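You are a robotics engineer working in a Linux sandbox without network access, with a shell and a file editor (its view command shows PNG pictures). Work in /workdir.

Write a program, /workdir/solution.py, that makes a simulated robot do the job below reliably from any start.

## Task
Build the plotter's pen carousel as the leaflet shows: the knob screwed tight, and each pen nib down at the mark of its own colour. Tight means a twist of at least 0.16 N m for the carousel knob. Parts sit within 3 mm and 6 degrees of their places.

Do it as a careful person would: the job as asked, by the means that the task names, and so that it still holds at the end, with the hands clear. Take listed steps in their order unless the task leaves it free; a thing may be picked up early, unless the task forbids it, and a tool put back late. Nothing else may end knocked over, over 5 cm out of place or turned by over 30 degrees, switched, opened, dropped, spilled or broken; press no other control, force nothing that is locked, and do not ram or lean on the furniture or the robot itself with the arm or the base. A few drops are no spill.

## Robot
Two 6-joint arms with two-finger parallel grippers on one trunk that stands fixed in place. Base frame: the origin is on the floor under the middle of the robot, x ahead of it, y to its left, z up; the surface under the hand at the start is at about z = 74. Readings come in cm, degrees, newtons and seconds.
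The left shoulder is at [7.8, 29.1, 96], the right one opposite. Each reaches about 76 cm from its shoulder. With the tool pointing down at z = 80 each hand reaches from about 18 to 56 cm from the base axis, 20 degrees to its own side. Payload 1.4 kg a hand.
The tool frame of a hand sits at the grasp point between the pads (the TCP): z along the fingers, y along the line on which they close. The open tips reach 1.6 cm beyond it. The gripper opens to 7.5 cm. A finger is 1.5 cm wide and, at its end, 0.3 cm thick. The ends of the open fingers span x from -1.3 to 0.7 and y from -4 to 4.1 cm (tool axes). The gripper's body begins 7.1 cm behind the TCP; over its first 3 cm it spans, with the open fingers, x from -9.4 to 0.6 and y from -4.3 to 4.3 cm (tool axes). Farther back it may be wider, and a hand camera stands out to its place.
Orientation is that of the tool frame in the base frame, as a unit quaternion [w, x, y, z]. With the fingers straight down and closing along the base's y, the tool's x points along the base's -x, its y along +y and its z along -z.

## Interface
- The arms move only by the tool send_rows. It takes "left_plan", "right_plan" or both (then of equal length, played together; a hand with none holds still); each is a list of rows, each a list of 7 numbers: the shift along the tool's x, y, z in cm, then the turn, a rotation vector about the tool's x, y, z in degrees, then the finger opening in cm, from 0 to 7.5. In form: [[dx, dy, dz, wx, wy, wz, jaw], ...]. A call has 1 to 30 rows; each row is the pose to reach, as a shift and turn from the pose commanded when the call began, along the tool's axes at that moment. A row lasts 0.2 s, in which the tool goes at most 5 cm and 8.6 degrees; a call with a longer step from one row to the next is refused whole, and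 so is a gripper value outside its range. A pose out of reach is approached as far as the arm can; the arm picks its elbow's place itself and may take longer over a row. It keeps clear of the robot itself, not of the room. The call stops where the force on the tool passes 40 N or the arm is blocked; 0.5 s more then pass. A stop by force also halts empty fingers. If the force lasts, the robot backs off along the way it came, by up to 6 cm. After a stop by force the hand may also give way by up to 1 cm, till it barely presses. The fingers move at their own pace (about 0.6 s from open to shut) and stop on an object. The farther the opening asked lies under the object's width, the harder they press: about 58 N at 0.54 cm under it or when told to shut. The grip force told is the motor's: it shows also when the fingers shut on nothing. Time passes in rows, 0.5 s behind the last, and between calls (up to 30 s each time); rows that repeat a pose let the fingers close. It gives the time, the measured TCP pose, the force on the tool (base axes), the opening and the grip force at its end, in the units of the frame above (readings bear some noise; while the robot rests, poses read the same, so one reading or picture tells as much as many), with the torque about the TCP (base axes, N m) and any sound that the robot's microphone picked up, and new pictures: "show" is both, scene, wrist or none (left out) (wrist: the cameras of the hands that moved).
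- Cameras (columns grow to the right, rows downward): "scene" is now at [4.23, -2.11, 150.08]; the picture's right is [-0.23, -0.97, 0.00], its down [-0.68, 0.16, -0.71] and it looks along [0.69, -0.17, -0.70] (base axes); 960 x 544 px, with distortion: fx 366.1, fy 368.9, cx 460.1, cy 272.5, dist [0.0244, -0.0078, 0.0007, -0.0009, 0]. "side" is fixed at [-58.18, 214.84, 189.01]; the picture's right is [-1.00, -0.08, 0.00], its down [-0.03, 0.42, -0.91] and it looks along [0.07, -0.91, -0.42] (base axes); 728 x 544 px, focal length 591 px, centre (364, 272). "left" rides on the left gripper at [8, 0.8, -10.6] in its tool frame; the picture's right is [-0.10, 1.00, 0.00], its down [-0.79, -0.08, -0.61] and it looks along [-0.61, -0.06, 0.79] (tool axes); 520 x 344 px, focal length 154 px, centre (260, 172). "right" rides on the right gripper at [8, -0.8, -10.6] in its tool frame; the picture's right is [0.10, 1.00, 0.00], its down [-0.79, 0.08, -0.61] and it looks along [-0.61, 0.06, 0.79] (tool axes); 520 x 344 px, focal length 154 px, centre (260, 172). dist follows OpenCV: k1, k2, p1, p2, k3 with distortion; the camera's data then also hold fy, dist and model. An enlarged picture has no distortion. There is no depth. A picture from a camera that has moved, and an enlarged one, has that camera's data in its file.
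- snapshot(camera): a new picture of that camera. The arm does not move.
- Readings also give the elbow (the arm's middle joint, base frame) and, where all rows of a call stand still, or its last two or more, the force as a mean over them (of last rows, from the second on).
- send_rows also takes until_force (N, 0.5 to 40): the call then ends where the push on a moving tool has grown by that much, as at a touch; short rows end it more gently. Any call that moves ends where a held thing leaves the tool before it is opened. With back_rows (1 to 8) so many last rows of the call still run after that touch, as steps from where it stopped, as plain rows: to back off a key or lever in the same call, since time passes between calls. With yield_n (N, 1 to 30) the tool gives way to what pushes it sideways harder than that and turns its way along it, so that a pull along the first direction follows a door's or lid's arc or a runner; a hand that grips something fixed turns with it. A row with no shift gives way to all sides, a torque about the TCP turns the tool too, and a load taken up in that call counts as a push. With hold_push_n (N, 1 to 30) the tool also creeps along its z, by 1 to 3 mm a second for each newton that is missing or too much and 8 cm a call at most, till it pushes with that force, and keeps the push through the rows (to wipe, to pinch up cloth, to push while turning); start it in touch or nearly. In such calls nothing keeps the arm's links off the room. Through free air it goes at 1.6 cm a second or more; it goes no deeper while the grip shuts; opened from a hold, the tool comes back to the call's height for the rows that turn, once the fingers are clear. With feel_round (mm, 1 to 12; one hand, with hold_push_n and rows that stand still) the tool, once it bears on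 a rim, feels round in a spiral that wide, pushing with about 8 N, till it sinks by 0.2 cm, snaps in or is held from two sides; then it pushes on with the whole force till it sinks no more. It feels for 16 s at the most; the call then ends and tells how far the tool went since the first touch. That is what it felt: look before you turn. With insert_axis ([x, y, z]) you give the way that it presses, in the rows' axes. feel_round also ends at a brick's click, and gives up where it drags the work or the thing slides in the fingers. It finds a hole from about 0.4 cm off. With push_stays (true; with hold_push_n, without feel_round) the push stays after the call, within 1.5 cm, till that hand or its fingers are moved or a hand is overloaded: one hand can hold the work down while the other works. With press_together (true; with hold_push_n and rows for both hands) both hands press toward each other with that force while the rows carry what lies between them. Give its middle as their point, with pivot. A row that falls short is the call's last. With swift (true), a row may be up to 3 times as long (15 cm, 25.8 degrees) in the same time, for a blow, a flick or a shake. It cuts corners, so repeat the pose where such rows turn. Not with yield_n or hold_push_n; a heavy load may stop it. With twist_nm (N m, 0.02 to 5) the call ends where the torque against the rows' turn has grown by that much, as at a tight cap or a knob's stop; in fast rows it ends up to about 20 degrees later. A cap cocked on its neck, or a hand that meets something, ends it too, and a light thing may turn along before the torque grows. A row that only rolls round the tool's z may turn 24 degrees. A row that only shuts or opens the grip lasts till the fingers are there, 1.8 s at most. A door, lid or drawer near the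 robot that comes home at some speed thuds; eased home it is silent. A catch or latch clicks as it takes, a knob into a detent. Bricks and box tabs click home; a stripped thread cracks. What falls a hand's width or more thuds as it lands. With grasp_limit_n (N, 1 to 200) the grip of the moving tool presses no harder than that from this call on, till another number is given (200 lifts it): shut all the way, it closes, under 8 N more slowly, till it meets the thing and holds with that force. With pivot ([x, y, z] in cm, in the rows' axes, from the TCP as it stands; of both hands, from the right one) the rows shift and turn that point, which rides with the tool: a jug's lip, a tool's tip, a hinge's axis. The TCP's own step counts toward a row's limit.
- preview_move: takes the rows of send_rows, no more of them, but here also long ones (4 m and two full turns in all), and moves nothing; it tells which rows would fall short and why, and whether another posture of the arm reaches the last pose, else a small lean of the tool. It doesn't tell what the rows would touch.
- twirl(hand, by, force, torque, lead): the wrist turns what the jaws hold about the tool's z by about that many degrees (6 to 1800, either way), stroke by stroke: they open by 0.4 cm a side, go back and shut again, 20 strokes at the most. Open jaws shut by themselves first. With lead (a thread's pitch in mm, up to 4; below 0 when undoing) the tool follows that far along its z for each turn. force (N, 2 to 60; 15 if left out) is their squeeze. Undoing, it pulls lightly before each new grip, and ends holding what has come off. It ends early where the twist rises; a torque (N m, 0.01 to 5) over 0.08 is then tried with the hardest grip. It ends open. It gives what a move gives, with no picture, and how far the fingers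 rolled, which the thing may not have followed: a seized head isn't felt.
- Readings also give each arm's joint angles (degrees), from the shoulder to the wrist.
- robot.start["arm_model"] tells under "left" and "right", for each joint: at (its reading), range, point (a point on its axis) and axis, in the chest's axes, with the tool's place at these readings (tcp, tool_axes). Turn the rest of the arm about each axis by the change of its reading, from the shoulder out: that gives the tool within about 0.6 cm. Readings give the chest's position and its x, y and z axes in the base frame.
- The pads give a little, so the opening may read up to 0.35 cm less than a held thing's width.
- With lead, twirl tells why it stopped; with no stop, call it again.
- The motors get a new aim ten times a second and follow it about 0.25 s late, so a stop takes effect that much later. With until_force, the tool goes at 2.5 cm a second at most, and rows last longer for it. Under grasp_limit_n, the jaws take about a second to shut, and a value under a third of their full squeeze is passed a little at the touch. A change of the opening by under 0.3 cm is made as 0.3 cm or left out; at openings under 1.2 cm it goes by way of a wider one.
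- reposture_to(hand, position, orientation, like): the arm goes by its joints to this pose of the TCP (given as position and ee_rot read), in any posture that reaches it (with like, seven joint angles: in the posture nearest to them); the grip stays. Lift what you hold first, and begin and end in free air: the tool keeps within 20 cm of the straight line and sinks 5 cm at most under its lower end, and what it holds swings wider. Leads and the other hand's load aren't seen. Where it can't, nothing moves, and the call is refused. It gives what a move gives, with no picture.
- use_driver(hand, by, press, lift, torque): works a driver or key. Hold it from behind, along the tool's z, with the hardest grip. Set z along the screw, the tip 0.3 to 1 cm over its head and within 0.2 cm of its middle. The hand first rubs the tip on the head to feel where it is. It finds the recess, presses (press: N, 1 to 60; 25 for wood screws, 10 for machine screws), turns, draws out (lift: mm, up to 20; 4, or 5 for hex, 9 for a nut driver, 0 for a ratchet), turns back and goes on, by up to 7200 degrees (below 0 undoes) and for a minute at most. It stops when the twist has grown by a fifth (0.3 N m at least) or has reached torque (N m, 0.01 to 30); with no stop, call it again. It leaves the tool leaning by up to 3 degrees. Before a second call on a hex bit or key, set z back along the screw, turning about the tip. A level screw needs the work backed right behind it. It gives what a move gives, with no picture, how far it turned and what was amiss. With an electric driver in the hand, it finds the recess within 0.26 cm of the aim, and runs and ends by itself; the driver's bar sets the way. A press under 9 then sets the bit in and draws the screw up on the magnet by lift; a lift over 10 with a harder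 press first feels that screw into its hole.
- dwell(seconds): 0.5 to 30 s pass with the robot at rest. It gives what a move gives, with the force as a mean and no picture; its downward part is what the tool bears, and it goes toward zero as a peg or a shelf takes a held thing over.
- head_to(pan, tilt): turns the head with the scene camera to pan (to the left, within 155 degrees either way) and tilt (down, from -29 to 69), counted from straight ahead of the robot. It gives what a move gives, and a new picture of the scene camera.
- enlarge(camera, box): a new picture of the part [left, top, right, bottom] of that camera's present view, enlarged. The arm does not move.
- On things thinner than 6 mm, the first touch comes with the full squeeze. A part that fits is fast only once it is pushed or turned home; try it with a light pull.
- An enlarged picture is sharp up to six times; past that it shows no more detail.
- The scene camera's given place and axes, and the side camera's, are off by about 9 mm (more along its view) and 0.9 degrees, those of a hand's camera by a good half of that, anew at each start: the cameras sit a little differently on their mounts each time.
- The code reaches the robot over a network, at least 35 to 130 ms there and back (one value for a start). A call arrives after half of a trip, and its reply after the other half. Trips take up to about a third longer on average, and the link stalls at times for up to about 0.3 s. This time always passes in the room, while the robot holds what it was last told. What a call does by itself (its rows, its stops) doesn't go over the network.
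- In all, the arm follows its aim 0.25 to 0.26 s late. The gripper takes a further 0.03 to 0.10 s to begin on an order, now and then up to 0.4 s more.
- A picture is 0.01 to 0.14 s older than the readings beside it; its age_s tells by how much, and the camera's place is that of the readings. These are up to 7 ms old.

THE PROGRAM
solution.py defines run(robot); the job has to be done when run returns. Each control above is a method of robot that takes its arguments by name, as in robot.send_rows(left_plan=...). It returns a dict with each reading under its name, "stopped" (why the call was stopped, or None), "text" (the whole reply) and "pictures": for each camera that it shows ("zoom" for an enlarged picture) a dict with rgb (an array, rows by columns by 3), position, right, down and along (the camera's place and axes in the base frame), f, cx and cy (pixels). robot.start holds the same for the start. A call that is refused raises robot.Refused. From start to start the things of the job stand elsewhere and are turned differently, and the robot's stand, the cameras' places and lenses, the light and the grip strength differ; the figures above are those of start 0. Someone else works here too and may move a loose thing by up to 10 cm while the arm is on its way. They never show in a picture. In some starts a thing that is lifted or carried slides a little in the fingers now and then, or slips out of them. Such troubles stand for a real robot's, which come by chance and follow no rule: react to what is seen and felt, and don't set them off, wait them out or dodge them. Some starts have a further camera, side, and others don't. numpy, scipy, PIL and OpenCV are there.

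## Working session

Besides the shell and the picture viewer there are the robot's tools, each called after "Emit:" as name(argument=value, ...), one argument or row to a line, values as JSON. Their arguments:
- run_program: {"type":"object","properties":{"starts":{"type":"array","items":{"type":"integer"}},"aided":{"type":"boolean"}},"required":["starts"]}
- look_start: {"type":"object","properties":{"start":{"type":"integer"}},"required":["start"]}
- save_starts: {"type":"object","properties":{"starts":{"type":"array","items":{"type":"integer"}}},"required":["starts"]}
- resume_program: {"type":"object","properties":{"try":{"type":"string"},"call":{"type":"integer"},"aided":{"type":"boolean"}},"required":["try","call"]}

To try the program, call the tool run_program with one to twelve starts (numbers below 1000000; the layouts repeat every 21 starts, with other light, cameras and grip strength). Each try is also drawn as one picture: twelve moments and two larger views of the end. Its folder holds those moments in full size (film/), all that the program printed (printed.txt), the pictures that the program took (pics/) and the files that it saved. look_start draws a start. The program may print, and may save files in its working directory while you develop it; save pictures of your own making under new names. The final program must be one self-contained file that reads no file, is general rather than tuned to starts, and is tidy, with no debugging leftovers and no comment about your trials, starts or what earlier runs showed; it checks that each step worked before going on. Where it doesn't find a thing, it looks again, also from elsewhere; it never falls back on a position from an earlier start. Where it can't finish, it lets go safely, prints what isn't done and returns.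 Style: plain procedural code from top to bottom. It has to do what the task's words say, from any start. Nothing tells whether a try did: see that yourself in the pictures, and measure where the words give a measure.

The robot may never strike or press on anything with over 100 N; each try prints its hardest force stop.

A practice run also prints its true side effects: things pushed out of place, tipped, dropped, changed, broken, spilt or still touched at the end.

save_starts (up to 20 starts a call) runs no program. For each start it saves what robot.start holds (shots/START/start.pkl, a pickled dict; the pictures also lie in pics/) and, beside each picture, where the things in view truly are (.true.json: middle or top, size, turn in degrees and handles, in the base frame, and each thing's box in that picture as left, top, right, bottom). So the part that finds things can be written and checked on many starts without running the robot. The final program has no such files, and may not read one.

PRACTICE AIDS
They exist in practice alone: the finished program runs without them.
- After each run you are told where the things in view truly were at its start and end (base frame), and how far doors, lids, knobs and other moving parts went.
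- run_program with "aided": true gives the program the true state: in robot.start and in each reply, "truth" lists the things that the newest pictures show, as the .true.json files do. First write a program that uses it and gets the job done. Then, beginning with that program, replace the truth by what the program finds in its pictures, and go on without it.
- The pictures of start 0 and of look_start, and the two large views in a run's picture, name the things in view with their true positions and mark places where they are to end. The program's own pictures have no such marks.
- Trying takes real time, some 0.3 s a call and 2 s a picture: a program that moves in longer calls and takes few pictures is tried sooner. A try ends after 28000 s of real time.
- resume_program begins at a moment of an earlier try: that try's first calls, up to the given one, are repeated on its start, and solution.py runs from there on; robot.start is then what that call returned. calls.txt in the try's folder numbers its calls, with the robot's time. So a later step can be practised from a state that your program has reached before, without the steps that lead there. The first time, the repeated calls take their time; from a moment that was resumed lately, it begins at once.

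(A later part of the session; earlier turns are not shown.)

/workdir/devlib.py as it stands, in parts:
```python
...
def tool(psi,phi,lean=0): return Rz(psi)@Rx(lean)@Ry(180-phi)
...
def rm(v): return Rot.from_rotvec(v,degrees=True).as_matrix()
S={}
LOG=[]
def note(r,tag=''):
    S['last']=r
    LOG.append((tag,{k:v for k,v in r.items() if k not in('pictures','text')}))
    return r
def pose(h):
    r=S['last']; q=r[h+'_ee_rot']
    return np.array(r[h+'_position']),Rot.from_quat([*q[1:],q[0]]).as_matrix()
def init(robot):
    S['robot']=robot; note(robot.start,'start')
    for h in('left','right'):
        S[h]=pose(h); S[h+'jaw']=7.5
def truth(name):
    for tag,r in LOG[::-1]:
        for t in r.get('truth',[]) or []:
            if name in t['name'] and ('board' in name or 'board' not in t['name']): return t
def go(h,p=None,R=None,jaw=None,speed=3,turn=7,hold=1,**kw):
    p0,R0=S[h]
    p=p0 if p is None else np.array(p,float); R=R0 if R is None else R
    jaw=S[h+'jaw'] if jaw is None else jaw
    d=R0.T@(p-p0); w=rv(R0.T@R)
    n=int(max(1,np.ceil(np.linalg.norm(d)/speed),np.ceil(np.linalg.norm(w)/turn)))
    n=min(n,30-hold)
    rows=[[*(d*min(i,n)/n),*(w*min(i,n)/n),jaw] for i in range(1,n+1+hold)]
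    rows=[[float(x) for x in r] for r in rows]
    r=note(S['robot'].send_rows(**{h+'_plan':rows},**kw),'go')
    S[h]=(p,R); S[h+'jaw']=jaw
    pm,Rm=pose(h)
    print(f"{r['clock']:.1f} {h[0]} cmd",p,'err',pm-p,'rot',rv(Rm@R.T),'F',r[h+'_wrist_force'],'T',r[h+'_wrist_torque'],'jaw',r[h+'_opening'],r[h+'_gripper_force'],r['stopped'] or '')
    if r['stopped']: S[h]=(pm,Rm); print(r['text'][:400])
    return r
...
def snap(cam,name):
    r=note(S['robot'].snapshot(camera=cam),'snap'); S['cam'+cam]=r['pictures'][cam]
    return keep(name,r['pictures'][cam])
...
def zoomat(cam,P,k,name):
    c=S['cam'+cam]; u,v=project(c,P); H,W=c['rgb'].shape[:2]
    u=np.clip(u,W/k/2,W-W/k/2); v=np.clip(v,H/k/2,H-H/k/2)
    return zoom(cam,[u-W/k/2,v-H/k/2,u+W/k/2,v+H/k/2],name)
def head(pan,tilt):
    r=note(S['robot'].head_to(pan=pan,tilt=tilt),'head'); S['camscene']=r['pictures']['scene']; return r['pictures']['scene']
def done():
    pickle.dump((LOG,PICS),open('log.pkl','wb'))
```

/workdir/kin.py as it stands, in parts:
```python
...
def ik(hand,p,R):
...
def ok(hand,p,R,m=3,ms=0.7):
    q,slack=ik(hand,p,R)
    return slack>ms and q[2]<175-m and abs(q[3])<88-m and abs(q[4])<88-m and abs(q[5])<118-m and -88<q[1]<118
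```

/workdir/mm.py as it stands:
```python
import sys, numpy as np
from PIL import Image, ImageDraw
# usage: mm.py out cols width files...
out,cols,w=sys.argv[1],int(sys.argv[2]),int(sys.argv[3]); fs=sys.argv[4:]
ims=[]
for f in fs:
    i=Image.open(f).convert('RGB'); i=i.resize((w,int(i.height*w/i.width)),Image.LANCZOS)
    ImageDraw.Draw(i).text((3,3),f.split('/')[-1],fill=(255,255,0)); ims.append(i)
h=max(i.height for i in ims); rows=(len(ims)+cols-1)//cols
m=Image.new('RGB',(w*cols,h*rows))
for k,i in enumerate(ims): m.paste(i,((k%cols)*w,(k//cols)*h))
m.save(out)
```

View /workdir/pics/a.png

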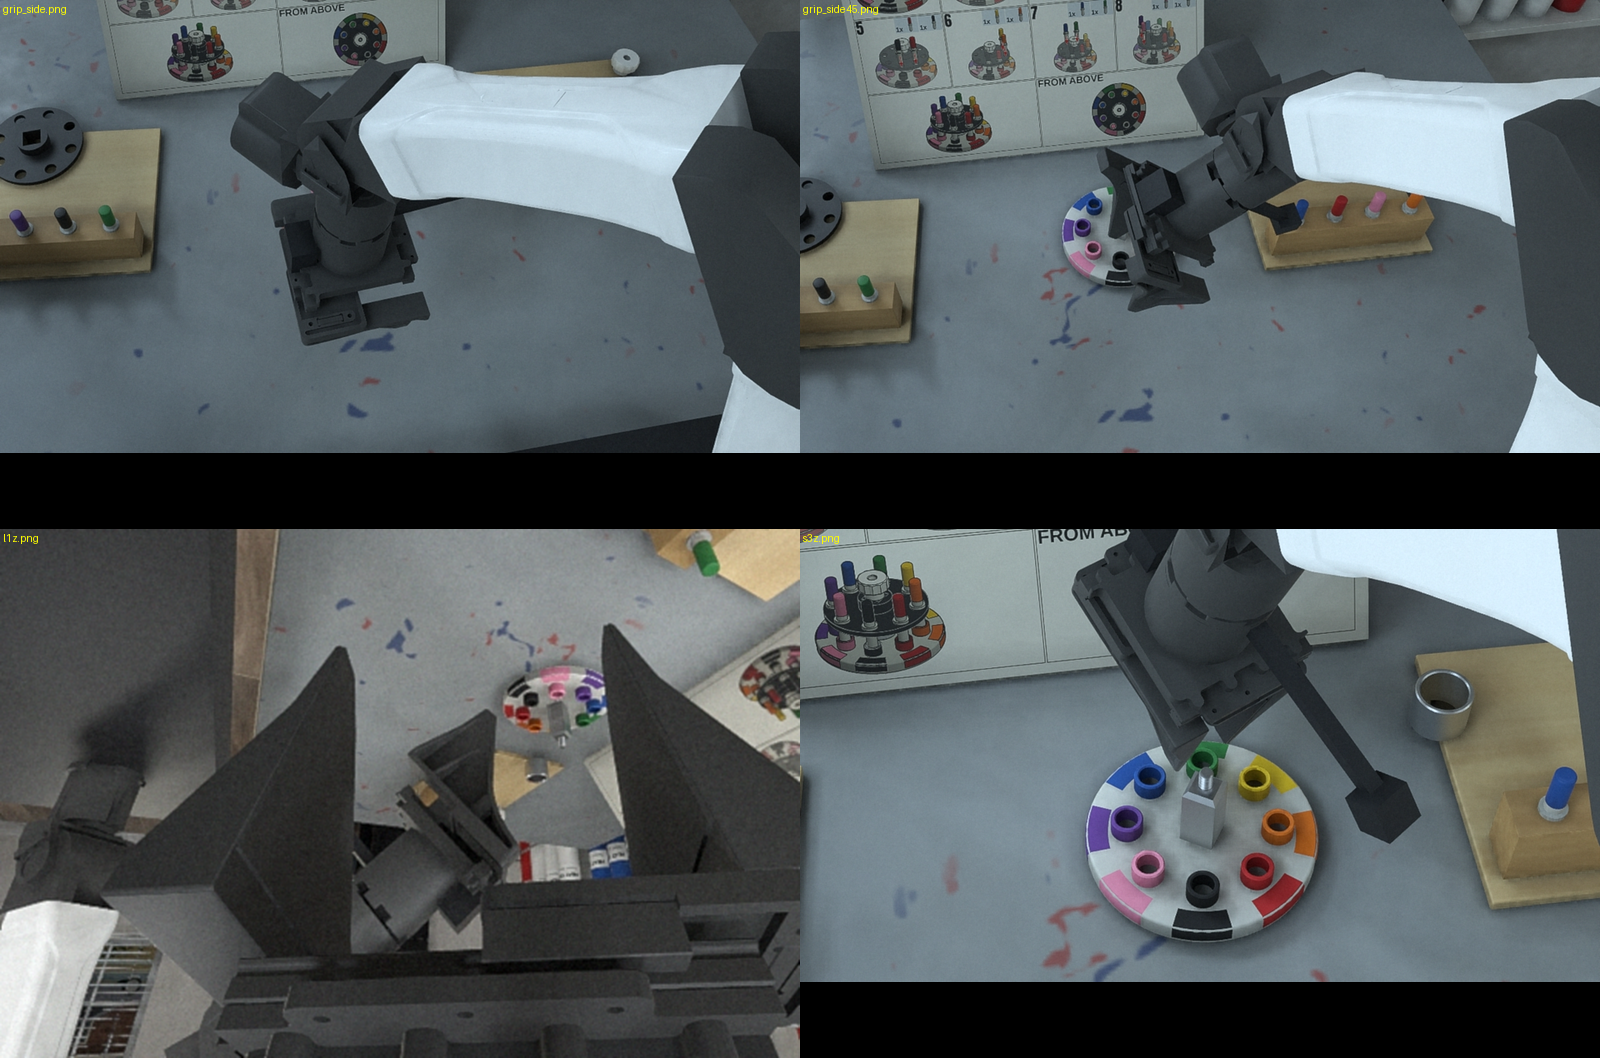

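View /workdir/pics/b.png

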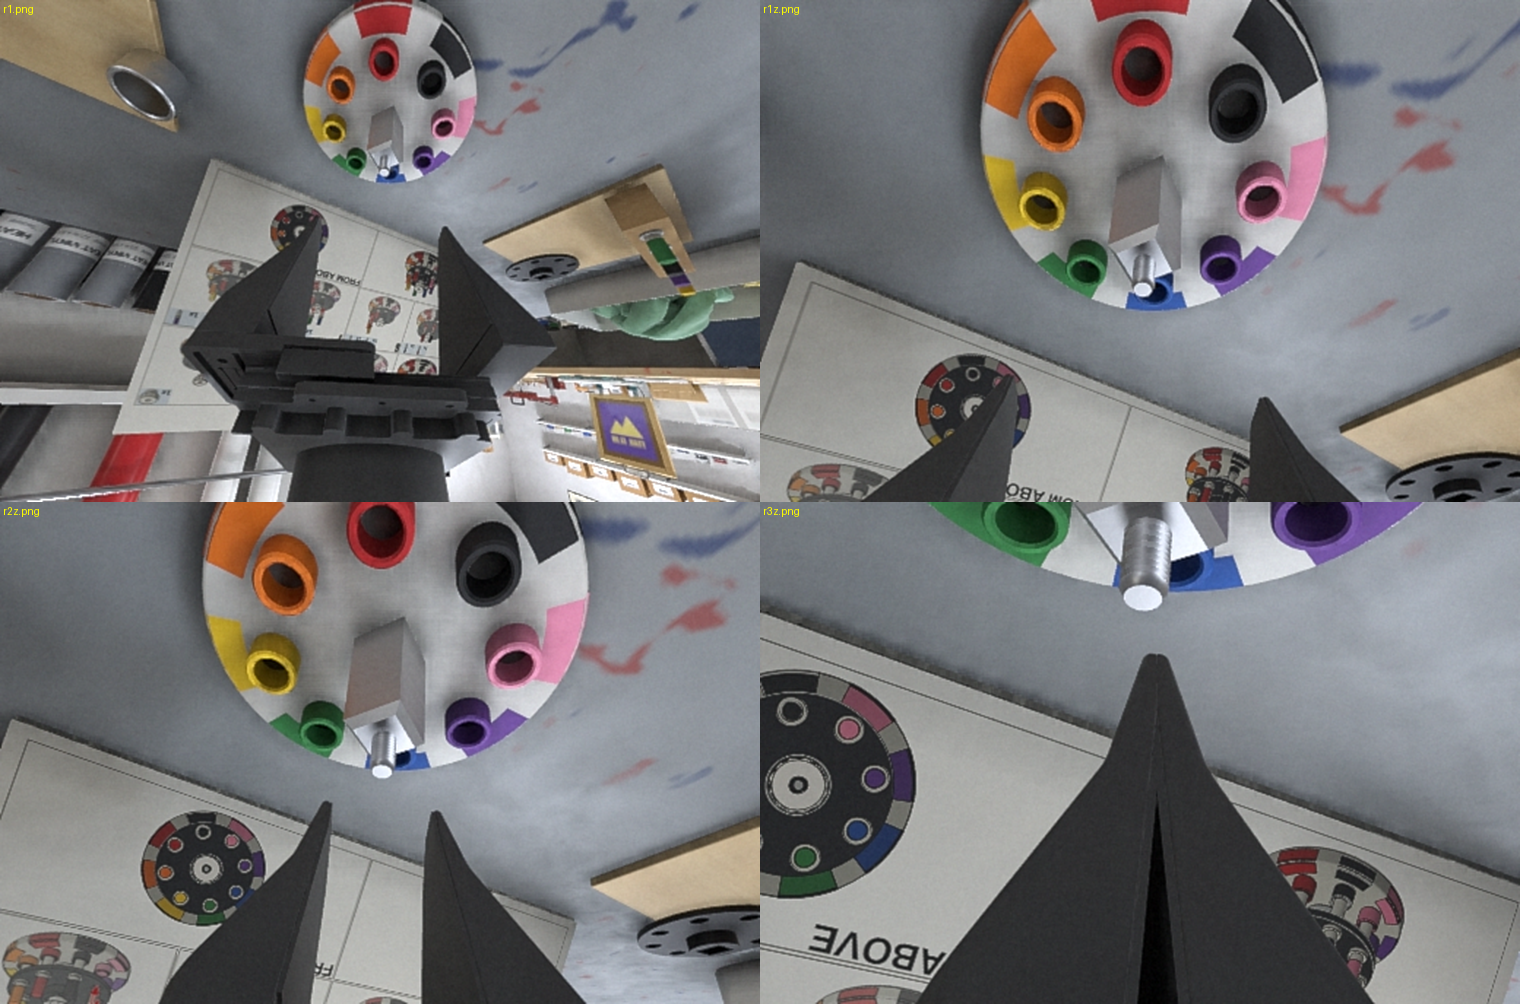

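```bash
cd /workdir; cat > find_or.py <<'EOF'
from kin import *
p=np.array([38,-12,95.]); cam=np.array([4.2,-2.1,150])
v=cam-p; v/=np.linalg.norm(v)
for sgn in (1,-1):
  y=sgn*v
  a=np.cross(y,[0,0,1]); a/=np.linalg.norm(a); b=np.cross(a,y)
  for t in range(0,360,20):
    z=a*np.cos(np.radians(t))+b*np.sin(np.radians(t)); R=np.stack([np.cross(y,z),y,z],1)
    if ok('right',p,R): print(sgn,t,Rot.from_matrix(R).as_rotvec(degrees=True).round(1),ik('right',p,R)[0].round(), z.round(2))
EOF
python3 find_or.py
```

```text
1 0 [-15.3 106.8  98.2] [  2.  24. 144. -78. -72.  57.] [0.28 0.96 0.  ]
1 340 [-34.3 120.7 100.5] [  3.  23. 111.  32. -79. -17.] [-0.01  0.98 -0.18]
-1 220 [-101.9  -42.3   -4.8] [  2.  34. 102.  82. -64. 113.] [-0.3   0.89 -0.35]
```

```bash
cd /workdir; cat > e2.py <<'EOF'
def run(robot):
    init(robot)
    go('left',[25,42,98],tool(20,0))
    head(-14,58)
    go('right',[38,-14,92],tool(75,40))
    go('right',[38,-14,95],tool(85,60,20))
    R=rm([-30,118,101])
    go('right',[38,-12,95],R,jaw=0.0,hold=3)
    snap('scene','s1'); zoomat('scene',pose('right')[0]+pose('right')[1]@[-2,0,-6],2.2,'prof')
    zoomat('scene',pose('right')[0]+pose('right')[1]@[-1,0,-1],6,'prof6')
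    go('right',[38,-14,95],tool(85,60,20),jaw=5)
    go('right',[38,-14,92],tool(45,30))
    b=np.array(truth('base')['centre']); b[2]=74
    snap('scene','s2'); zoomat('scene',b+[0,0,2],6,'base6')
    k=0
    for psi,phi,dz in [(20,20,13),(20,35,10),(50,35,10),(-15,35,10),(20,50,10)]:
        go('right',b+[0,0,dz],tool(psi,phi))
        snap('right',f'w{k}'); zoomat('right',b+[0,0,2],2.2,f'z{k}'); k+=1
    go('right',b+[0,0,10],tool(20,35))
    go('right',b+[0,0,4.5],speed=1)
    go('right',jaw=0,hold=4,grasp_limit_n=25)
    snap('right','g'); zoomat('right',b+[0,0,3],2.2,'gz')
    go('right',b+[0,0,6.0],speed=0.5,until_force=20)
    r=robot.dwell(seconds=1); print(r['right_wrist_force'])
    snap('scene','s3'); print(truth('base'))
    go('right',[42,-3,80],speed=2,until_force=20)
    go('right',[42,-3,78.3],speed=0.5,until_force=8)
    go('right',jaw=5,hold=4)
    go('right',[42,-3,88])
    snap('scene','s4'); print(truth('base'))
    go('right',[30,-30,92],tool(0,20))
    snap('scene','s5');zoomat('scene',np.array(truth('base')['centre']),6,'base6b')
    done()
EOF
cat devlib.py e2.py > solution.py
```

```text
(no output)
```

Emit:
run_program(
  starts=[0],
  aided=true,
)

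```text
start 0: the program crashed; ended at 12 s after 6 calls; force stops 0; side effects: none; picture: runs/004_start0/film.png
truly, at the start (base frame, cm): carousel base middle [52.6, -13.4, 77.6], turned -123.0 degrees; spacer tube middle [59.0, -29.6, 76.2], turned -98.0 degrees; guide disc middle [61.3, 24.2, 75.7], turned 4.0 degrees; black carousel pen middle [46.7, 18.9, 79.2], turned -96.0 degrees; red carousel pen middle [48.2, -36.9, 79.2], turned -92.0 degrees; orange carousel pen middle [47.8, -45.7, 79.2], turned -92.0 degrees; yellow carousel pen middle [47.6, 27.7, 79.2], turned -96.0 degrees; green carousel pen middle [46.3, 14.5, 79.2], turned -96.0 degrees; blue carousel pen middle [48.4, -32.5, 79.2], turned -92.0 degrees; purple carousel pen middle [47.2, 23.3, 79.2], turned -96.0 degrees; pink carousel pen middle [48.0, -41.3, 79.2], turned -92.0 degrees; carousel knob middle [61.6, -49.2, 76.0], turned 26.0 degrees; carousel knob board middle [54.5, -39.3, 76.6], turned -92.0 degrees; carousel disc board middle [53.3, 20.4, 76.6], turned -96.0 degrees; small yellow t-shirt middle [34.7, 50.8, 77.5], its own corners (two of the hem, then the upper outer ends) [[26.9, 50.1, 74.5], [34.1, 51.1, 74.5], [39.8, 40.7, 74.5], [29.3, 58.3, 74.5]], the middle of its top edge [43.2, 48.4, 74.9], 21% lying open
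truly, at the end (base frame, cm): carousel base middle [52.6, -13.4, 77.6], turned -123.0 degrees; spacer tube middle [59.0, -29.6, 76.2], turned -98.0 degrees; guide disc middle [61.3, 24.2, 75.7], turned 4.0 degrees; black carousel pen middle [46.7, 18.9, 79.2], turned -96.0 degrees; red carousel pen middle [48.2, -36.9, 79.2], turned -92.0 degrees; orange carousel pen middle [47.8, -45.7, 79.2], turned -92.0 degrees; yellow carousel pen middle [47.6, 27.7, 79.2], turned -96.0 degrees; green carousel pen middle [46.3, 14.5, 79.2], turned -96.0 degrees; blue carousel pen middle [48.4, -32.5, 79.2], turned -92.0 degrees; purple carousel pen middle [47.2, 23.3, 79.2], turned -96.0 degrees; pink carousel pen middle [48.0, -41.3, 79.2], turned -92.0 degrees; carousel knob middle [61.6, -49.2, 76.0], turned 26.0 degrees; small yellow t-shirt middle [34.7, 50.8, 77.5], its own corners (two of the hem, then the upper outer ends) [[26.9, 50.1, 74.5], [34.1, 51.1, 74.5], [39.8, 40.7, 74.5], [29.3, 58.3, 74.5]], the middle of its top edge [43.2, 48.4, 74.9], 21% lying open; shirt tote middle [45.2, 49.5, 77.0], turned -90.0 degrees; carousel knob board middle [54.5, -39.3, 76.6], turned -92.0 degrees; small green t-shirt middle [55.6, 50.2, 77.6], its own corners (two of the hem, then the upper outer ends) [[53.8, 49.4, 76.5], [55.9, 48.8, 74.5], [57.5, 56.3, 74.5], [58.0, 39.8, 75.2]], the middle of its top edge [61.8, 49.9, 74.5], 20% lying open
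2.6 l cmd [25. 42. 98.] err [-0.3  -0.21  0.04] rot [0.07 0.25 0.15] F [-0.9, -0.4, -0.3] T [-0.03, -0.02, 0.04] jaw 7.5 0.0 
7.2 r cmd [ 38. -14.  92.] err [-0.12 -0.37  0.04] rot [-0.17  0.26 -0.14] F [-1.2, -0.8, -0.1] T [0.01, 0.04, 0.0] jaw 7.5 0.2 
9.0 r cmd [ 38. -14.  95.] err [-0.06  0.1   0.04] rot [-0.14  0.06 -0.1 ] F [1.1, -0.9, 0.2] T [0.01, 0.02, 0.0] jaw 7.5 0.1 
11.5 r cmd [ 38. -12.  95.] err [-0.03 -0.06 -0.06] rot [-0.31 -0.32 -0.24] F [0.8, -0.1, -0.7] T [-0.04, 0.01, -0.03] jaw 0.0 44.8 
Traceback (most recent call last):
  File "solution.py", line 75, in run
    snap('scene','s1'); zoomat('scene',pose('right')[0]+pose('right')[1]@[-2,0,-6],2.2,'prof')
                                       ~~~~^^^^^^^^^
  File "solution.py", line 18, in pose
    r=S['last']; q=r[h+'_ee_rot']
                   ~^^^^^^^^^^^^^
KeyError: 'right_ee_rot'
```

```bash
cd /workdir; python3 - <<'EOF'
s=open('devlib.py').read()
s=s.replace("    S['last']=r\n    LOG.append((tag,{k:v for k,v in r.items() if k not in('pictures','text')}))","    S.setdefault('last',{}).update(r)\n    LOG.append((tag,{k:v for k,v in S['last'].items() if k not in('pictures','text')}))")
s=s.replace("""    print(f"{r['clock']:.1f}""","""    say(f"{r['clock']:.1f}""").replace("print(r['text'][:400])","say(r['text'][:400])")
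s=s.replace("S={}\n","S={}\ndef say(*a):\n    print(*a,file=open('log.txt','a'))\n")
open('devlib.py','w').write(s)
EOF
sed -i 's/print(/say(/g' e2.py; cat devlib.py e2.py > solution.py
```

```text
(no output)
```

Emit:
run_program(
  starts=[0],
  aided=true,
)

```text
start 0: the program ran to its end; ended at 56 s after 43 calls; force stops 0; side effects: none; picture: runs/005_start0/film.png
truly, at the start (base frame, cm): carousel base middle [52.6, -13.4, 77.6], turned -123.0 degrees; spacer tube middle [59.0, -29.6, 76.2], turned -98.0 degrees; guide disc middle [61.3, 24.2, 75.7], turned 4.0 degrees; black carousel pen middle [46.7, 18.9, 79.2], turned -96.0 degrees; red carousel pen middle [48.2, -36.9, 79.2], turned -92.0 degrees; orange carousel pen middle [47.8, -45.7, 79.2], turned -92.0 degrees; yellow carousel pen middle [47.6, 27.7, 79.2], turned -96.0 degrees; green carousel pen middle [46.3, 14.5, 79.2], turned -96.0 degrees; blue carousel pen middle [48.4, -32.5, 79.2], turned -92.0 degrees; purple carousel pen middle [47.2, 23.3, 79.2], turned -96.0 degrees; pink carousel pen middle [48.0, -41.3, 79.2], turned -92.0 degrees; carousel knob middle [61.6, -49.2, 76.0], turned 26.0 degrees; carousel knob board middle [54.5, -39.3, 76.6], turned -92.0 degrees; carousel disc board middle [53.3, 20.4, 76.6], turned -96.0 degrees; small yellow t-shirt middle [34.7, 50.8, 77.5], its own corners (two of the hem, then the upper outer ends) [[26.9, 50.1, 74.5], [34.1, 51.1, 74.5], [39.8, 40.7, 74.5], [29.3, 58.3, 74.5]], the middle of its top edge [43.2, 48.4, 74.9], 21% lying open
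truly, at the end (base frame, cm): carousel base middle [57.6, -19.6, 77.6], turned -123.0 degrees; spacer tube middle [59.0, -29.6, 76.2], turned -98.0 degrees; guide disc middle [61.3, 24.2, 75.7], turned 4.0 degrees; black carousel pen middle [46.7, 18.9, 79.2], turned -96.0 degrees; red carousel pen middle [48.2, -36.9, 79.2], turned -92.0 degrees; orange carousel pen middle [47.8, -45.7, 79.2], turned -92.0 degrees; yellow carousel pen middle [47.6, 27.7, 79.2], turned -96.0 degrees; green carousel pen middle [46.3, 14.5, 79.2], turned -96.0 degrees; blue carousel pen middle [48.4, -32.5, 79.2], turned -92.0 degrees; purple carousel pen middle [47.2, 23.3, 79.2], turned -96.0 degrees; pink carousel pen middle [48.0, -41.3, 79.2], turned -92.0 degrees; carousel knob middle [61.6, -49.2, 76.0], turned 26.0 degrees; small yellow t-shirt middle [34.7, 50.8, 77.5], its own corners (two of the hem, then the upper outer ends) [[26.9, 50.1, 74.5], [34.1, 51.1, 74.5], [39.8, 40.7, 74.5], [29.3, 58.3, 74.5]], the middle of its top edge [43.2, 48.4, 74.9], 21% lying open; carousel knob board middle [54.5, -39.3, 76.6], turned -92.0 degrees; shirt tote middle [45.2, 49.5, 77.0], turned -90.0 degrees; small green t-shirt middle [55.6, 50.2, 77.6], its own corners (two of the hem, then the upper outer ends) [[53.8, 49.4, 76.5], [55.9, 48.8, 74.5], [57.5, 56.3, 74.5], [58.0, 39.8, 75.2]], the middle of its top edge [61.8, 49.9, 74.5], 20% lying open
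```

```bash
cd /workdir/runs/005*; tail -n 14 log.txt | cut -c1-200;  python3 ../../mm.py ../../pics/a.png 2 800 prof.png prof6.png gz.png base6b.png
```

```text
27.0 r cmd [ 52.6 -13.4  84. ] err [-0.01  0.04  0.08] rot [ 0.19 -0.36  0.49] F [-1.2, -0.4, -0.1] T [0.01, -0.03, 0.02] jaw 5.01 0.0 
29.3 r cmd [ 52.6 -13.4  84. ] err [-0.1  -0.06 -0.07] rot [-0.33  0.24 -0.31] F [0.9, 1.3, -0.9] T [0.0, 0.01, 0.02] jaw 5.01 0.0 
31.0 r cmd [ 52.6 -13.4  84. ] err [-0.04  0.    0.1 ] rot [ 0.14 -0.19 -0.05] F [-1.8, -0.1, -1.0] T [0.0, -0.03, 0.01] jaw 5.01 0.1 
33.0 r cmd [ 52.6 -13.4  78.5] err [0.   0.07 0.11] rot [ 0.1   0.03 -0.03] F [0.7, 0.3, 0.3] T [0.0, -0.02, 0.01] jaw 5.01 0.0 
36.7 r cmd [ 52.6 -13.4  78.5] err [0.03 0.07 0.02] rot [ 0.1   0.03 -0.03] F [0.8, 0.5, -0.7] T [0.0, 0.0, -0.01] jaw 0.0 29.8 
38.4 r cmd [ 52.6 -13.4  80. ] err [ 0.    0.06 -0.07] rot [0.07 0.02 0.07] F [0.3, 0.4, 0.1] T [0.01, 0.0, -0.02] jaw 0.0 29.4 
[0.4, 0.3, -0.4]
{'name': 'carousel base', 'centre': [57.6, -19.6, 77.6], 'size': [13.6, 13.6, 7.3], 'yaw': -123.0, 'tilt': 0, 'foot_top_z': [74.0, 81.3]}
47.1 r cmd [42. -3. 80.] err [ 0.08  0.05 -0.08] rot [0.09 0.13 0.33] F [1.4, 0.5, -0.8] T [0.04, 0.02, 0.04] jaw 0.0 29.7 
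48.6 r cmd [42.  -3.  78.3] err [-0.05  0.03 -0.04] rot [0.02 0.12 0.19] F [0.2, 0.5, 0.9] T [0.01, 0.01, 0.01] jaw 0.0 29.5 
50.6 r cmd [42.  -3.  78.3] err [-0.04  0.02 -0.05] rot [0.12 0.14 0.22] F [-0.1, 0.4, 0.6] T [0.03, 0.01, -0.01] jaw 4.97 0.0 
52.1 r cmd [42. -3. 88.] err [ 0.   -0.06 -0.06] rot [0.02 0.12 0.19] F [0.5, -0.2, -0.4] T [0.0, 0.01, 0.0] jaw 4.97 0.0 
{'name': 'carousel base', 'centre': [57.6, -19.6, 77.6], 'size': [13.6, 13.6, 7.3], 'yaw': -123.0, 'tilt': 0, 'foot_top_z': [74.0, 81.3]}
55.3 r cmd [ 30. -30.  92.] err [ 0.08 -0.05  0.09] rot [-0.28 -0.28 -0.4 ] F [0.6, 0.4, -0.6] T [-0.02, 0.01, -0.02] jaw 4.97 0.0 
```

View /workdir/pics/a.png

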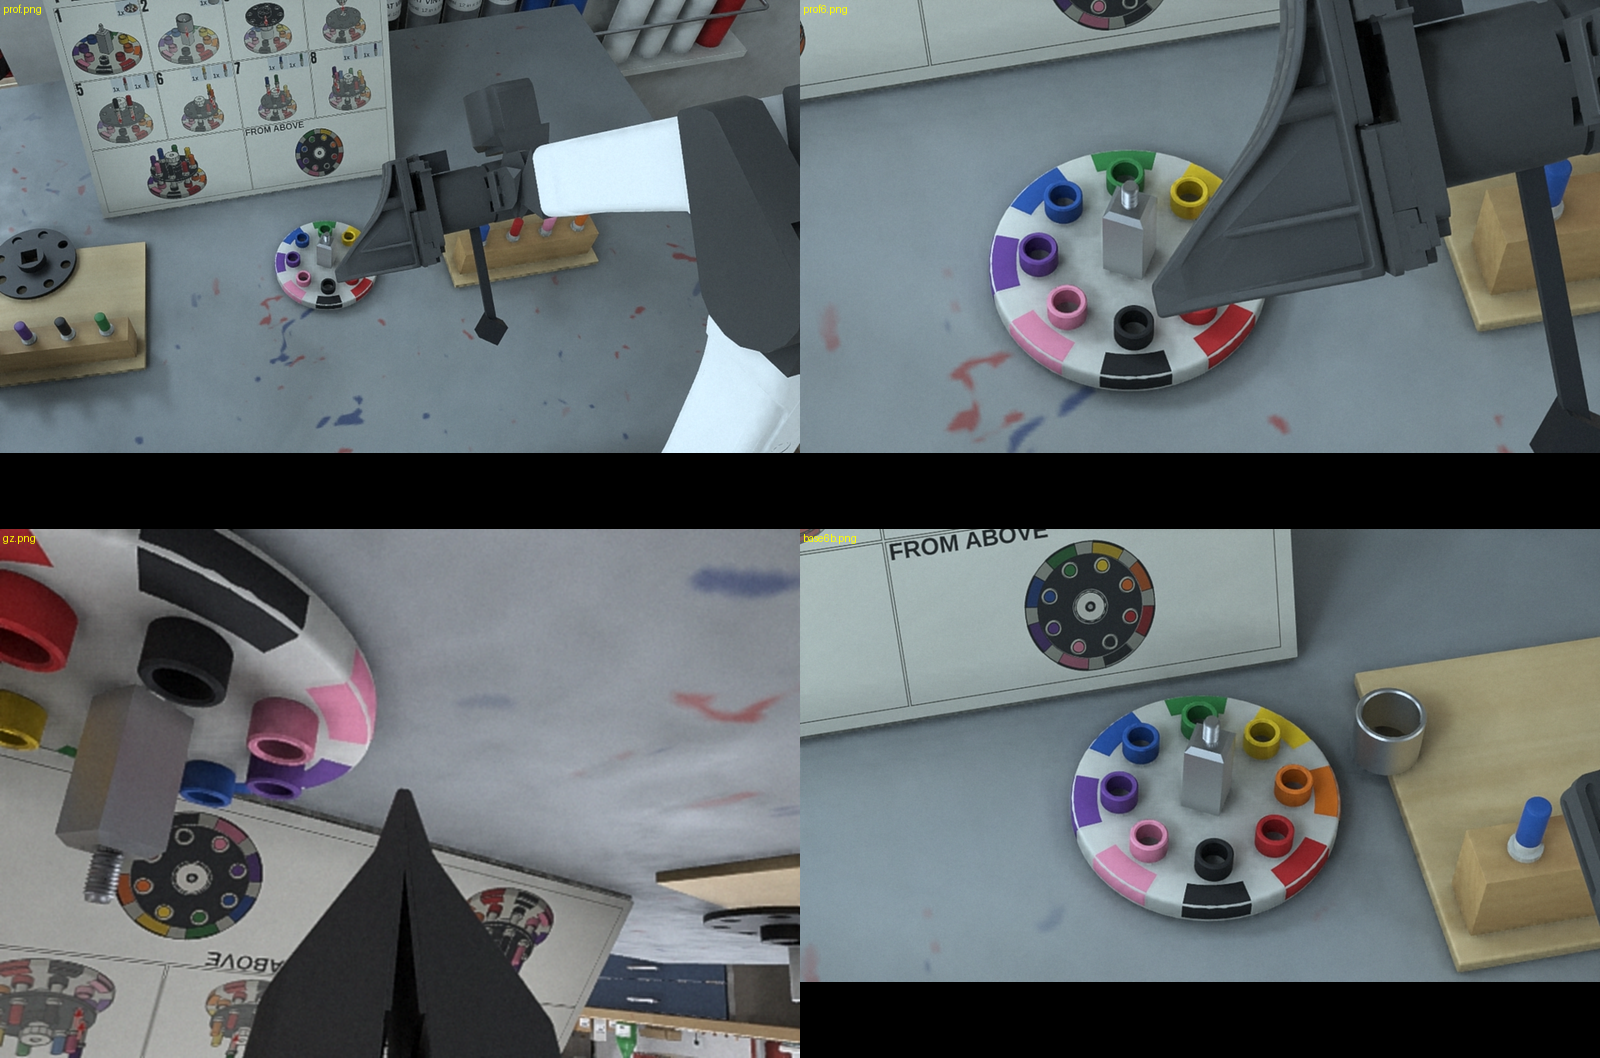

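```bash
cd /workdir; cat > prof.py <<'EOF'
import pickle, numpy as np
from scipy.spatial.transform import Rotation as Rot
np.set_printoptions(precision=2,suppress=True)
LOG,P=pickle.load(open('runs/005_start0/log.pkl','rb'))
c=P['prof6']; st=c['state']; q=st['right_ee_rot']; R=Rot.from_quat([*q[1:],q[0]]).as_matrix(); p=np.array(st['right_position'])
def bp(u,v,y=0):
    u=(u-800)*1.2; v=v*1.2
    d=c['along']+c['right']*(u-c['cx'])/c['f']+c['down']*(v-c['cy'])/c['f']
    o=R.T@(c['position']-p); d=R.T@d
    return o+d*(y-o[1])/d[1]
print(R.T@(c['position']-p))
for n,(u,v,y) in dict(tipA=(1158,316,0),tipB=(1152,291,0),a=(1165,262,0),b=(1200,215,0),c=(1235,165,0),d=(1262,110,0),e=(1278,50,0),f=(1281,0,0),g=(1230,308,0),h=(1310,291,0),i=(1382,276,0),j=(1437,262,3),k=(1448,190,0),stalk=(1533,172,0),cube=(1531,445,0)).items(): print(n,bp(u,v,y))
EOF
python3 prof.py
```

```text
[ 2.57 64.51  0.63]
tipA [1.69 0.   1.17]
tipB [0.78 0.   1.16]
a [-0.09  0.    0.47]
b [-1.39  0.   -1.13]
c [-2.79  0.   -2.76]
d [-4.43  0.   -4.15]
e [-6.33  0.   -5.21]
f [-8.    0.   -5.74]
g [ 2.04  0.   -1.35]
h [ 2.15  0.   -4.22]
i [ 2.26  0.   -6.79]
j [ 2.27  3.   -8.34]
k [-0.09  0.   -9.77]
stalk [  0.03   0.   -12.8 ]
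cube [  9.29   0.   -10.39]
```

```bash
cd /workdir; cat > eng.py <<'EOF'
import numpy as np, cv2, pickle
from scipy.spatial.transform import Rotation as Rot
np.set_printoptions(precision=2,suppress=True,linewidth=200)
def rm(v): return Rot.from_rotvec(np.asarray(v,float),degrees=True).as_matrix()
def rv(R): return Rot.from_matrix(R).as_rotvec(degrees=True)
def camR(c): 
    return Rot.from_matrix(np.stack([c['right'],c['down'],c['along']],1)).as_matrix()
def proj(c,X):   # X in camera frame
    return np.stack([c['cx']+c['f']*X[...,0]/X[...,2],c['cy']+c['f']*X[...,1]/X[...,2]],-1)
def circle(r,z,n,c=(0,0),a0=0,a1=360):
    a=np.radians(a0+(a1-a0)*(np.arange(n)+.5)/n)
    return np.stack([c[0]+r*np.cos(a),c[1]+r*np.sin(a),np.full(n,z*1.)],1),np.stack([-np.sin(a),np.cos(a),0*a],1)
def line(a,b,n):
    a,b=np.array(a,float),np.array(b,float); t=(np.arange(n)[:,None]+.5)/n
    return a+(b-a)*t,np.tile((b-a)/np.linalg.norm(b-a),(n,1))
def flanks(r0,z0,r1,z1,eye,n,c=(0,0)):
    e=np.array(eye[:2])-c; d=np.linalg.norm(e); k=(r1-r0)/(z1-z0)
    q=(r0+k*(eye[2]-z0))/d
    w=np.arccos(np.clip(q,-1,1)); out=[]
    for s in(-1,1):
        a=np.arctan2(e[1],e[0])+s*w; u=np.array([np.cos(a),np.sin(a)])
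        out.append(line([*(c+r0*u),z0],[*(c+r1*u),z1],n))
    return out
def cat(L): return np.vstack([l[0] for l in L]),np.vstack([l[1] for l in L])
def hidden(P,eye,inside,far=14):
    d=eye-P; L=np.linalg.norm(d,axis=1,keepdims=True); d=d/L
    t=np.arange(0.12,far,0.1)
    return inside(P[:,None]+d[:,None]*t[None,:,None]).any(1)
def grad(c):
    if 'g' not in c:
        im=cv2.GaussianBlur(c['rgb'].astype(np.float32),(0,0),0.7)
        c['g']=im
    return c['g']
def find_edges(c,uv,nrm,sig,reach):
    im=grad(c); s=np.arange(-reach-1,reach+1.01,0.5); tn=np.stack([-nrm[:,1],nrm[:,0]],1)
    prof=0
    for o in(-1.5,0,1.5):
        m=(uv[:,None]+nrm[:,None]*s[None,:,None]+o*tn[:,None]).astype(np.float32)
        prof=prof+cv2.remap(im,m[...,0],m[...,1],cv2.INTER_LINEAR,borderMode=cv2.BORDER_REPLICATE)/3
    g=np.linalg.norm(prof[:,2:]-prof[:,:-2],axis=2); s=s[1:-1]
    pk=np.zeros_like(g,bool); pk[:,1:-1]=(g[:,1:-1]>=g[:,2:])&(g[:,1:-1]>g[:,:-2])
    sc=np.where(pk,g/(g+12)*np.exp(-s**2/2/sig**2),0)
    k=np.clip(sc.argmax(1),1,len(s)-2); i=np.arange(len(k))
    a,b,cc=g[i,k-1],g[i,k],g[i,k+1]
    off=s[k]+0.5*np.clip(0.5*(a-cc)/np.minimum(a-2*b+cc,-1e-6),-.5,.5)
    return off,np.where(sc.max(1)>0,b*b/(b*b+64),0)
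def fit(pics,build,x,sd,sigs=(6,4,3,2,1.5,1,1),verbose=False):
    """build(x,k,vis) -> P,T in camera frame (, visible)"""
    x0=np.array(x,float); x=x0.copy(); sd=np.array(sd,float)
    for sig in sigs:
        A=[];B=[];W=[]
        for k,c in enumerate(pics):
            P,T,v=build(x,k,True)
            uv=proj(c,P); t=proj(c,P+T*0.01)-uv; t/=np.linalg.norm(t,axis=1,keepdims=True)+1e-12; n=np.stack([-t[:,1],t[:,0]],1)
            H,Wd=c['rgb'].shape[:2]
            v=v&(P[:,2]>1)&(uv[:,0]>2)&(uv[:,1]>2)&(uv[:,0]<Wd-3)&(uv[:,1]<H-3)
            off,w=find_edges(c,uv[v]-0.5,n[v],sig,3*sig)
            J=np.stack([((proj(c,build(x+np.eye(len(x))[j]*1e-3,k,False)[0][v])-uv[v])*n[v]).sum(1)/1e-3 for j in range(len(x))],1)
            A.append(J);B.append(off);W.append(w); c['dbg']=(uv[v],n[v],off,w)
        A=np.vstack(A);B=np.hstack(B);W=np.hstack(W); dx=np.zeros(len(x))
        for it in range(5):
            r=B-A@dx; w=W/(1+(r/(0.5*sig))**2)**2/max(0.5*sig,0.5)**2
            Hs=A.T@(A*w[:,None])+np.diag(1/sd**2)
            dx=np.linalg.solve(Hs,A.T@(w*B)+(x0-x)/sd**2)
        x=x+dx
    r=B-A@dx
    return x,np.mean(W*np.exp(-r*r/2/0.8**2)),np.sqrt(np.diag(np.linalg.inv(Hs)))
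def draw(c,k=2):
    im=cv2.resize(c['rgb'],None,fx=k,fy=k,interpolation=cv2.INTER_CUBIC)
    uv,n,off,w=c['dbg']
    for p,o,ww in zip(uv,off,w):
        cv2.circle(im,(int((p[0]*k-.5)*16),int((p[1]*k-.5)*16)),18,(0,255,0) if abs(o)<1 and ww>.3 else (255,0,0),-1,cv2.LINE_AA,4)
    return im
def coarse(c,P,T,v,rng):
    uv=proj(c,P[v]); t=proj(c,P[v]+T[v]*0.01)-uv; t/=np.linalg.norm(t,axis=1,keepdims=True)
    im=cv2.GaussianBlur(c['rgb'].astype(np.float32),(0,0),1.5)
    gx,gy=cv2.Sobel(im,cv2.CV_32F,1,0)/8,cv2.Sobel(im,cv2.CV_32F,0,1)/8
    xx,yy,xy=(gx*gx).sum(2),(gy*gy).sum(2),(gx*gy).sum(2); m=xx+yy+16
    a,b=np.pad((xx-yy)/m,600),np.pad(2*xy/m,600)
    S=np.zeros((2*rng+1,2*rng+1),np.float32)
    for (u,w),(tx,ty) in zip(np.round(uv-.5).astype(int)+600,t):
        if rng<u<a.shape[1]-rng-1 and rng<w<a.shape[0]-rng-1:
            S+=(ty*ty-tx*tx)*a[w-rng:w+rng+1,u-rng:u+rng+1]-2*tx*ty*b[w-rng:w+rng+1,u-rng:u+rng+1]
    j,i=np.unravel_index(S.argmax(),S.shape)
    return S.max()/len(uv),np.array([i-rng,j-rng])
EOF
cat > fitbase.py <<'EOF'
from eng import *
from PIL import Image
LOG,PP=pickle.load(open('runs/005_start0/log.pkl','rb'))
names='hb rc ro ri hc mi mo ma ps hp pa rs'.split()
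g0=np.array([1.0,4.3,0.9,0.62,2.0,5.3,6.6,14,1.0,5.6,22.5,0.4])
def base_model(g,eye,vis):
    hb,rc,ro,ri,hc,mi,mo,ma,ps,hp,pa,rs=g; L=[]
    for k in range(8):
        a=45*k; u=np.array([np.cos(np.radians(a)),np.sin(np.radians(a))]); c=rc*u
        L+=[circle(ro,hc,16,c),circle(ri,hc,14,c),circle(ro,hb,12,c)]+flanks(ro,hb,ro,hc,eye,3,c)
        L+=[circle(mi,hb,6,a0=a-ma,a1=a+ma),circle(mo,hb,6,a0=a-ma,a1=a+ma)]
        for s in(-1,1):
            w=np.array([np.cos(np.radians(a+s*ma)),np.sin(np.radians(a+s*ma))]); L.append(line([*(mi*w),hb],[*(mo*w),hb],4))
    cs=[ps*2**.5*np.array([np.cos(np.radians(pa+45+90*k)),np.sin(np.radians(pa+45+90*k))]) for k in range(4)]
    for k in range(4): L+=[line([*cs[k],hb],[*cs[k],hp],12),line([*cs[k],hp],[*cs[k-1],hp],6)]
    L+=flanks(rs,6.1,rs,7.1,eye,4)
    P,T=cat(L)
    if not vis: return P,T,None
    def inside(Q):
        x,y,z=Q[...,0],Q[...,1],Q[...,2]; a=np.arctan2(y,x); r=np.hypot(x,y); b=(a+np.pi/8)%(np.pi/4)-np.pi/8
        d=np.hypot(r*np.cos(b)-rc,r*np.sin(b)); b2=(a-np.radians(pa)+np.pi/4)%(np.pi/2)-np.pi/4
        return ((d<ro-.02)&(z<hc-.02))|((r*np.cos(b2)<ps-.02)&(z<hp+.2))|((r<rs-.02)&(z<7.3))
    return P,T,~hidden(P,eye,inside)
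def tr(c):
    for t in c['state']['truth']:
        if t['name']=='carousel base': return np.array([*t['centre'][:2],74.]),t['yaw']
keys=['base6','base6b','z0','z1','z2','z3','z4']
pics=[PP[k] for k in keys]
def mk(c,d,g,vis):
    p,yaw=tr(c); Rb=rm([0,0,yaw+22.5]); Rc=camR(c)@rm(d[:3]); pc=c['position']+d[3:6]
    eye=Rb.T@(pc-p); P,T,v=base_model(g,eye,vis); M=Rc.T@Rb
    return (P-eye)@M.T,T@M.T,v
if __name__=='__main__':
  D=[]
  for k,c in zip(keys,pics):
    best=max([(coarse(c,*mk(c,np.array([0,0,ro,*(c['along']*dz)]),g0,True),70),ro,dz) for ro in(-4,-2,0,2,4) for dz in(-1,0,1)],key=lambda b:b[0][0])
    (s,sh),ro,dz=best
    d=np.array([np.degrees(sh[1]/c['f']),-np.degrees(sh[0]/c['f']),ro,*(c['along']*dz)])
    d,sc,_=fit([c],lambda x,k,vis:mk(c,x,g0,vis),d,[5,5,5,2,2,2]); print(k,tr(c),s,sh,d,sc); D.append(d)
  x=np.hstack([g0]+D); sd=np.hstack([[.2,.001,.1,.1,.3,.3,.3,2,.2,.4,3,.1]]+[[5,5,5,2,2,2]]*len(D))
  x,sc,e=fit(pics,lambda x,k,vis:mk(pics[k],x[12+6*k:18+6*k],x[:12],vis),x,sd,(4,3,3,2,2,1.5,1,1))
  print(dict(zip(names,x[:12].round(3))),sc); print(x[12:].reshape(-1,6)); print(e[12:].reshape(-1,6))
  Image.fromarray(np.vstack([draw(pics[0])[150:900,400:1440],draw(pics[3])])).save('pics/a.png')
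EOF
python3 fitbase.py
```

```text
base6 (array([ 52.6, -13.4,  74. ]), -123.0) 0.28695762 [ 4 13] [ 1.33  0.02 -1.25 -0.05  0.29 -2.62] 0.254983081495808
base6b (array([ 57.6, -19.6,  74. ]), -123.0) 0.7013848 [ 8 13] [-0.02  0.42 -0.53  1.78  0.43 -1.47] 0.5669055756408541
z0 (array([ 57. , -18.8,  74. ]), -123.0) 0.41466078 [-11 -13] [-3.86  3.32 -3.79  0.81 -0.65 -1.51] 0.6111737205161649
z1 (array([ 57.6, -19.6,  74. ]), -123.0) 0.46531335 [ -9 -11] [-3.76  3.19 -3.74  0.76 -0.48 -0.99] 0.6057522580164058
z2 (array([ 57.6, -19.6,  74. ]), -123.0) 0.20649657 [ -1 -17] [-2.16  1.07 -6.    0.8   0.85 -0.71] 0.41225017168006295
z3 (array([ 57.6, -19.6,  74. ]), -123.0) 0.4996985 [-8 -4] [-2.59  3.76 -1.75  0.23 -1.11 -0.87] 0.6406727254451852
z4 (array([ 57.6, -19.6,  74. ]), -123.0) 0.35371202 [ -4 -14] [-3.45  3.75 -3.68  1.01 -0.58 -0.47] 0.47151801643669705
{'hb': np.float64(0.955), 'rc': np.float64(4.3), 'ro': np.float64(0.922), 'ri': np.float64(0.631), 'hc': np.float64(2.012), 'mi': np.float64(5.379), 'mo': np.float64(6.554), 'ma': np.float64(14.418), 'ps': np.float64(0.998), 'hp': np.float64(5.682), 'pa': np.float64(27.454), 'rs': np.float64(0.377)} 0.6590350031470656
[[-0.14  0.12 -0.88  1.62  0.08 -1.24]
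 [ 0.03  0.39 -0.51  1.64  0.45 -1.41]
 [-3.58  3.39 -3.66  0.83 -0.63 -1.34]
 [-3.52  3.28 -3.55  0.74 -0.49 -0.83]
 [-3.5   2.63 -5.21  0.95  0.14 -0.76]
 [-2.37  3.59 -1.89  0.22 -1.   -0.77]
 [-3.5   3.45 -3.7   0.72 -0.52 -0.37]]
[[0.12 0.12 0.06 0.12 0.18 0.22]
 [0.06 0.05 0.02 0.06 0.08 0.17]
 [0.07 0.06 0.05 0.02 0.03 0.15]
 [0.06 0.05 0.05 0.01 0.02 0.15]
 [0.1  0.05 0.07 0.02 0.02 0.15]
 [0.06 0.06 0.04 0.02 0.02 0.15]
 [0.05 0.04 0.05 0.01 0.02 0.15]]
```

View /workdir/pics/a.png

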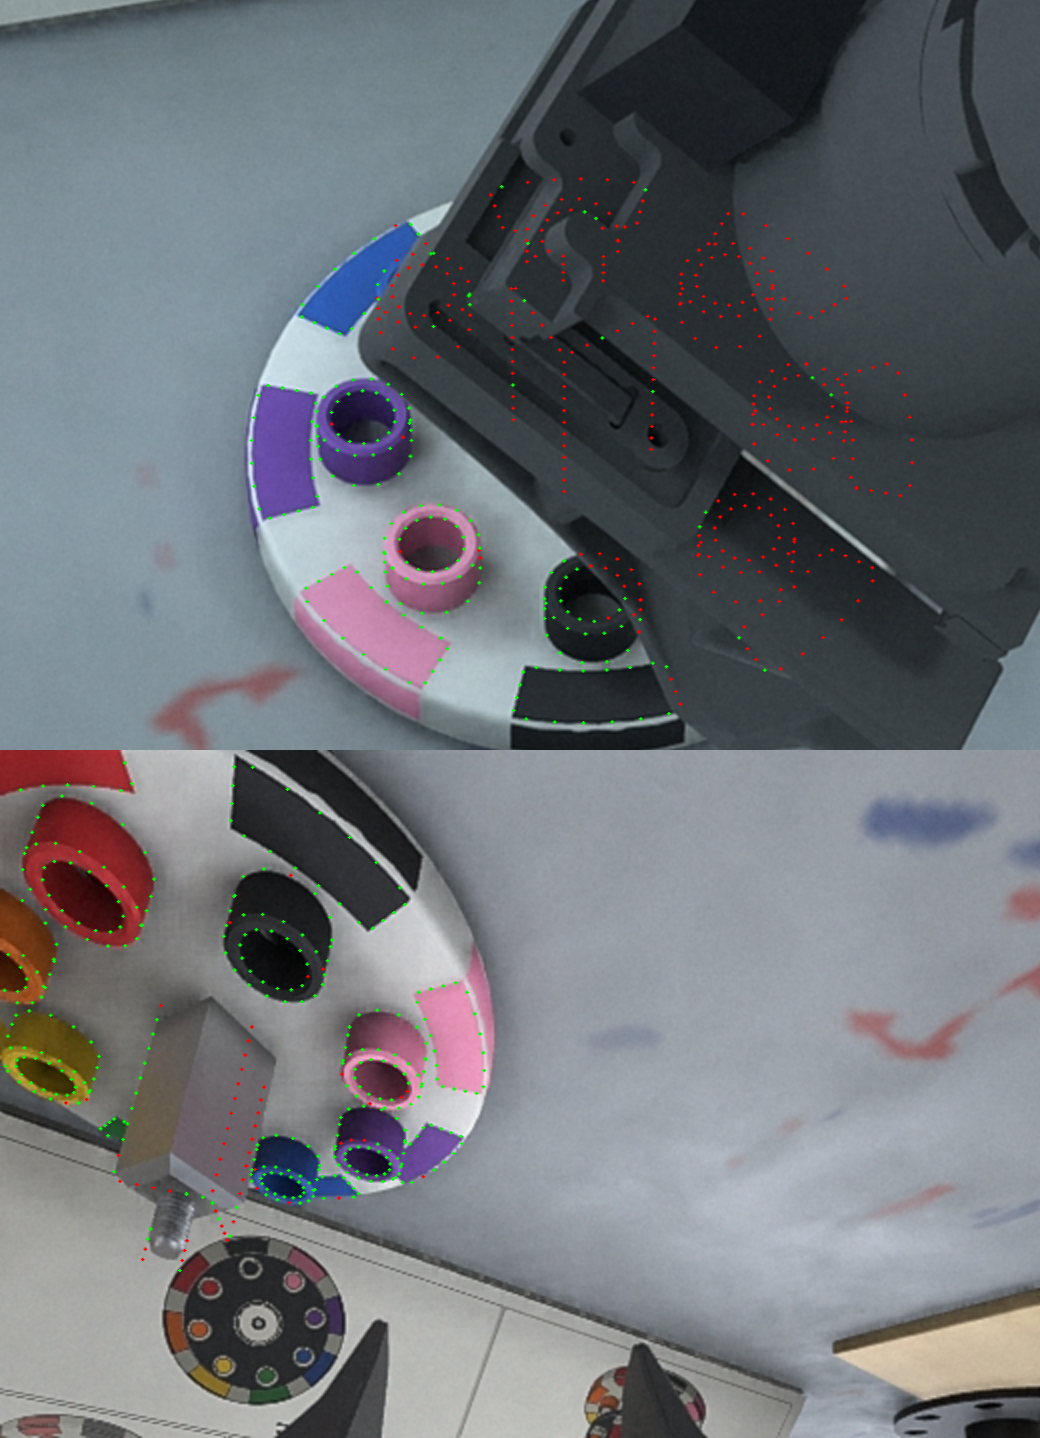

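```bash
cd /workdir; cat > e3.py <<'EOF'
def run(robot):
    init(robot)
    go('left',[22,44,98],tool(20,0))
    go('right',[22,-48,98],tool(-20,0))
    head(-12,55)
    snap('scene','s0')
    for n in ['base','disc','tube','knob','black','red']:
        zoomat('scene',truth(n)['centre'],6,'h_'+n)
    for h,n in [('right','base'),('right','tube'),('right','knob'),('right','red'),('left','disc'),('left','black')]:
        snap('scene','tmp')
        b=np.array(truth(n)['centre']); sh=np.array([6,30 if h=='left' else -30]); d=b[:2]-sh
        psi=np.degrees(np.arctan2(d[1],d[0])); u=np.array([*d/np.linalg.norm(d),0])
        for k,(dp,phi,back,z) in enumerate([(0,25,3,88),(30,35,0,88),(-30,45,-2,90)]):
            p=b-u*back; p[2]=z+(2 if n in('red','black') else 0)
            if np.linalg.norm(p[:2]-sh)>55: p[:2]=sh+u[:2]*55
            go(h,p,tool(psi+dp,phi))
            snap(h,'tmp'); t=truth(n)
            zoomat(h,t['centre'],2.0 if n in('base','disc') else 4.5,f'w_{n}{k}')
        if n=='red': go('right',[22,-48,98],tool(-20,0))
    done()
EOF
cat devlib.py e3.py > solution.py
```

```text
(no output)
```

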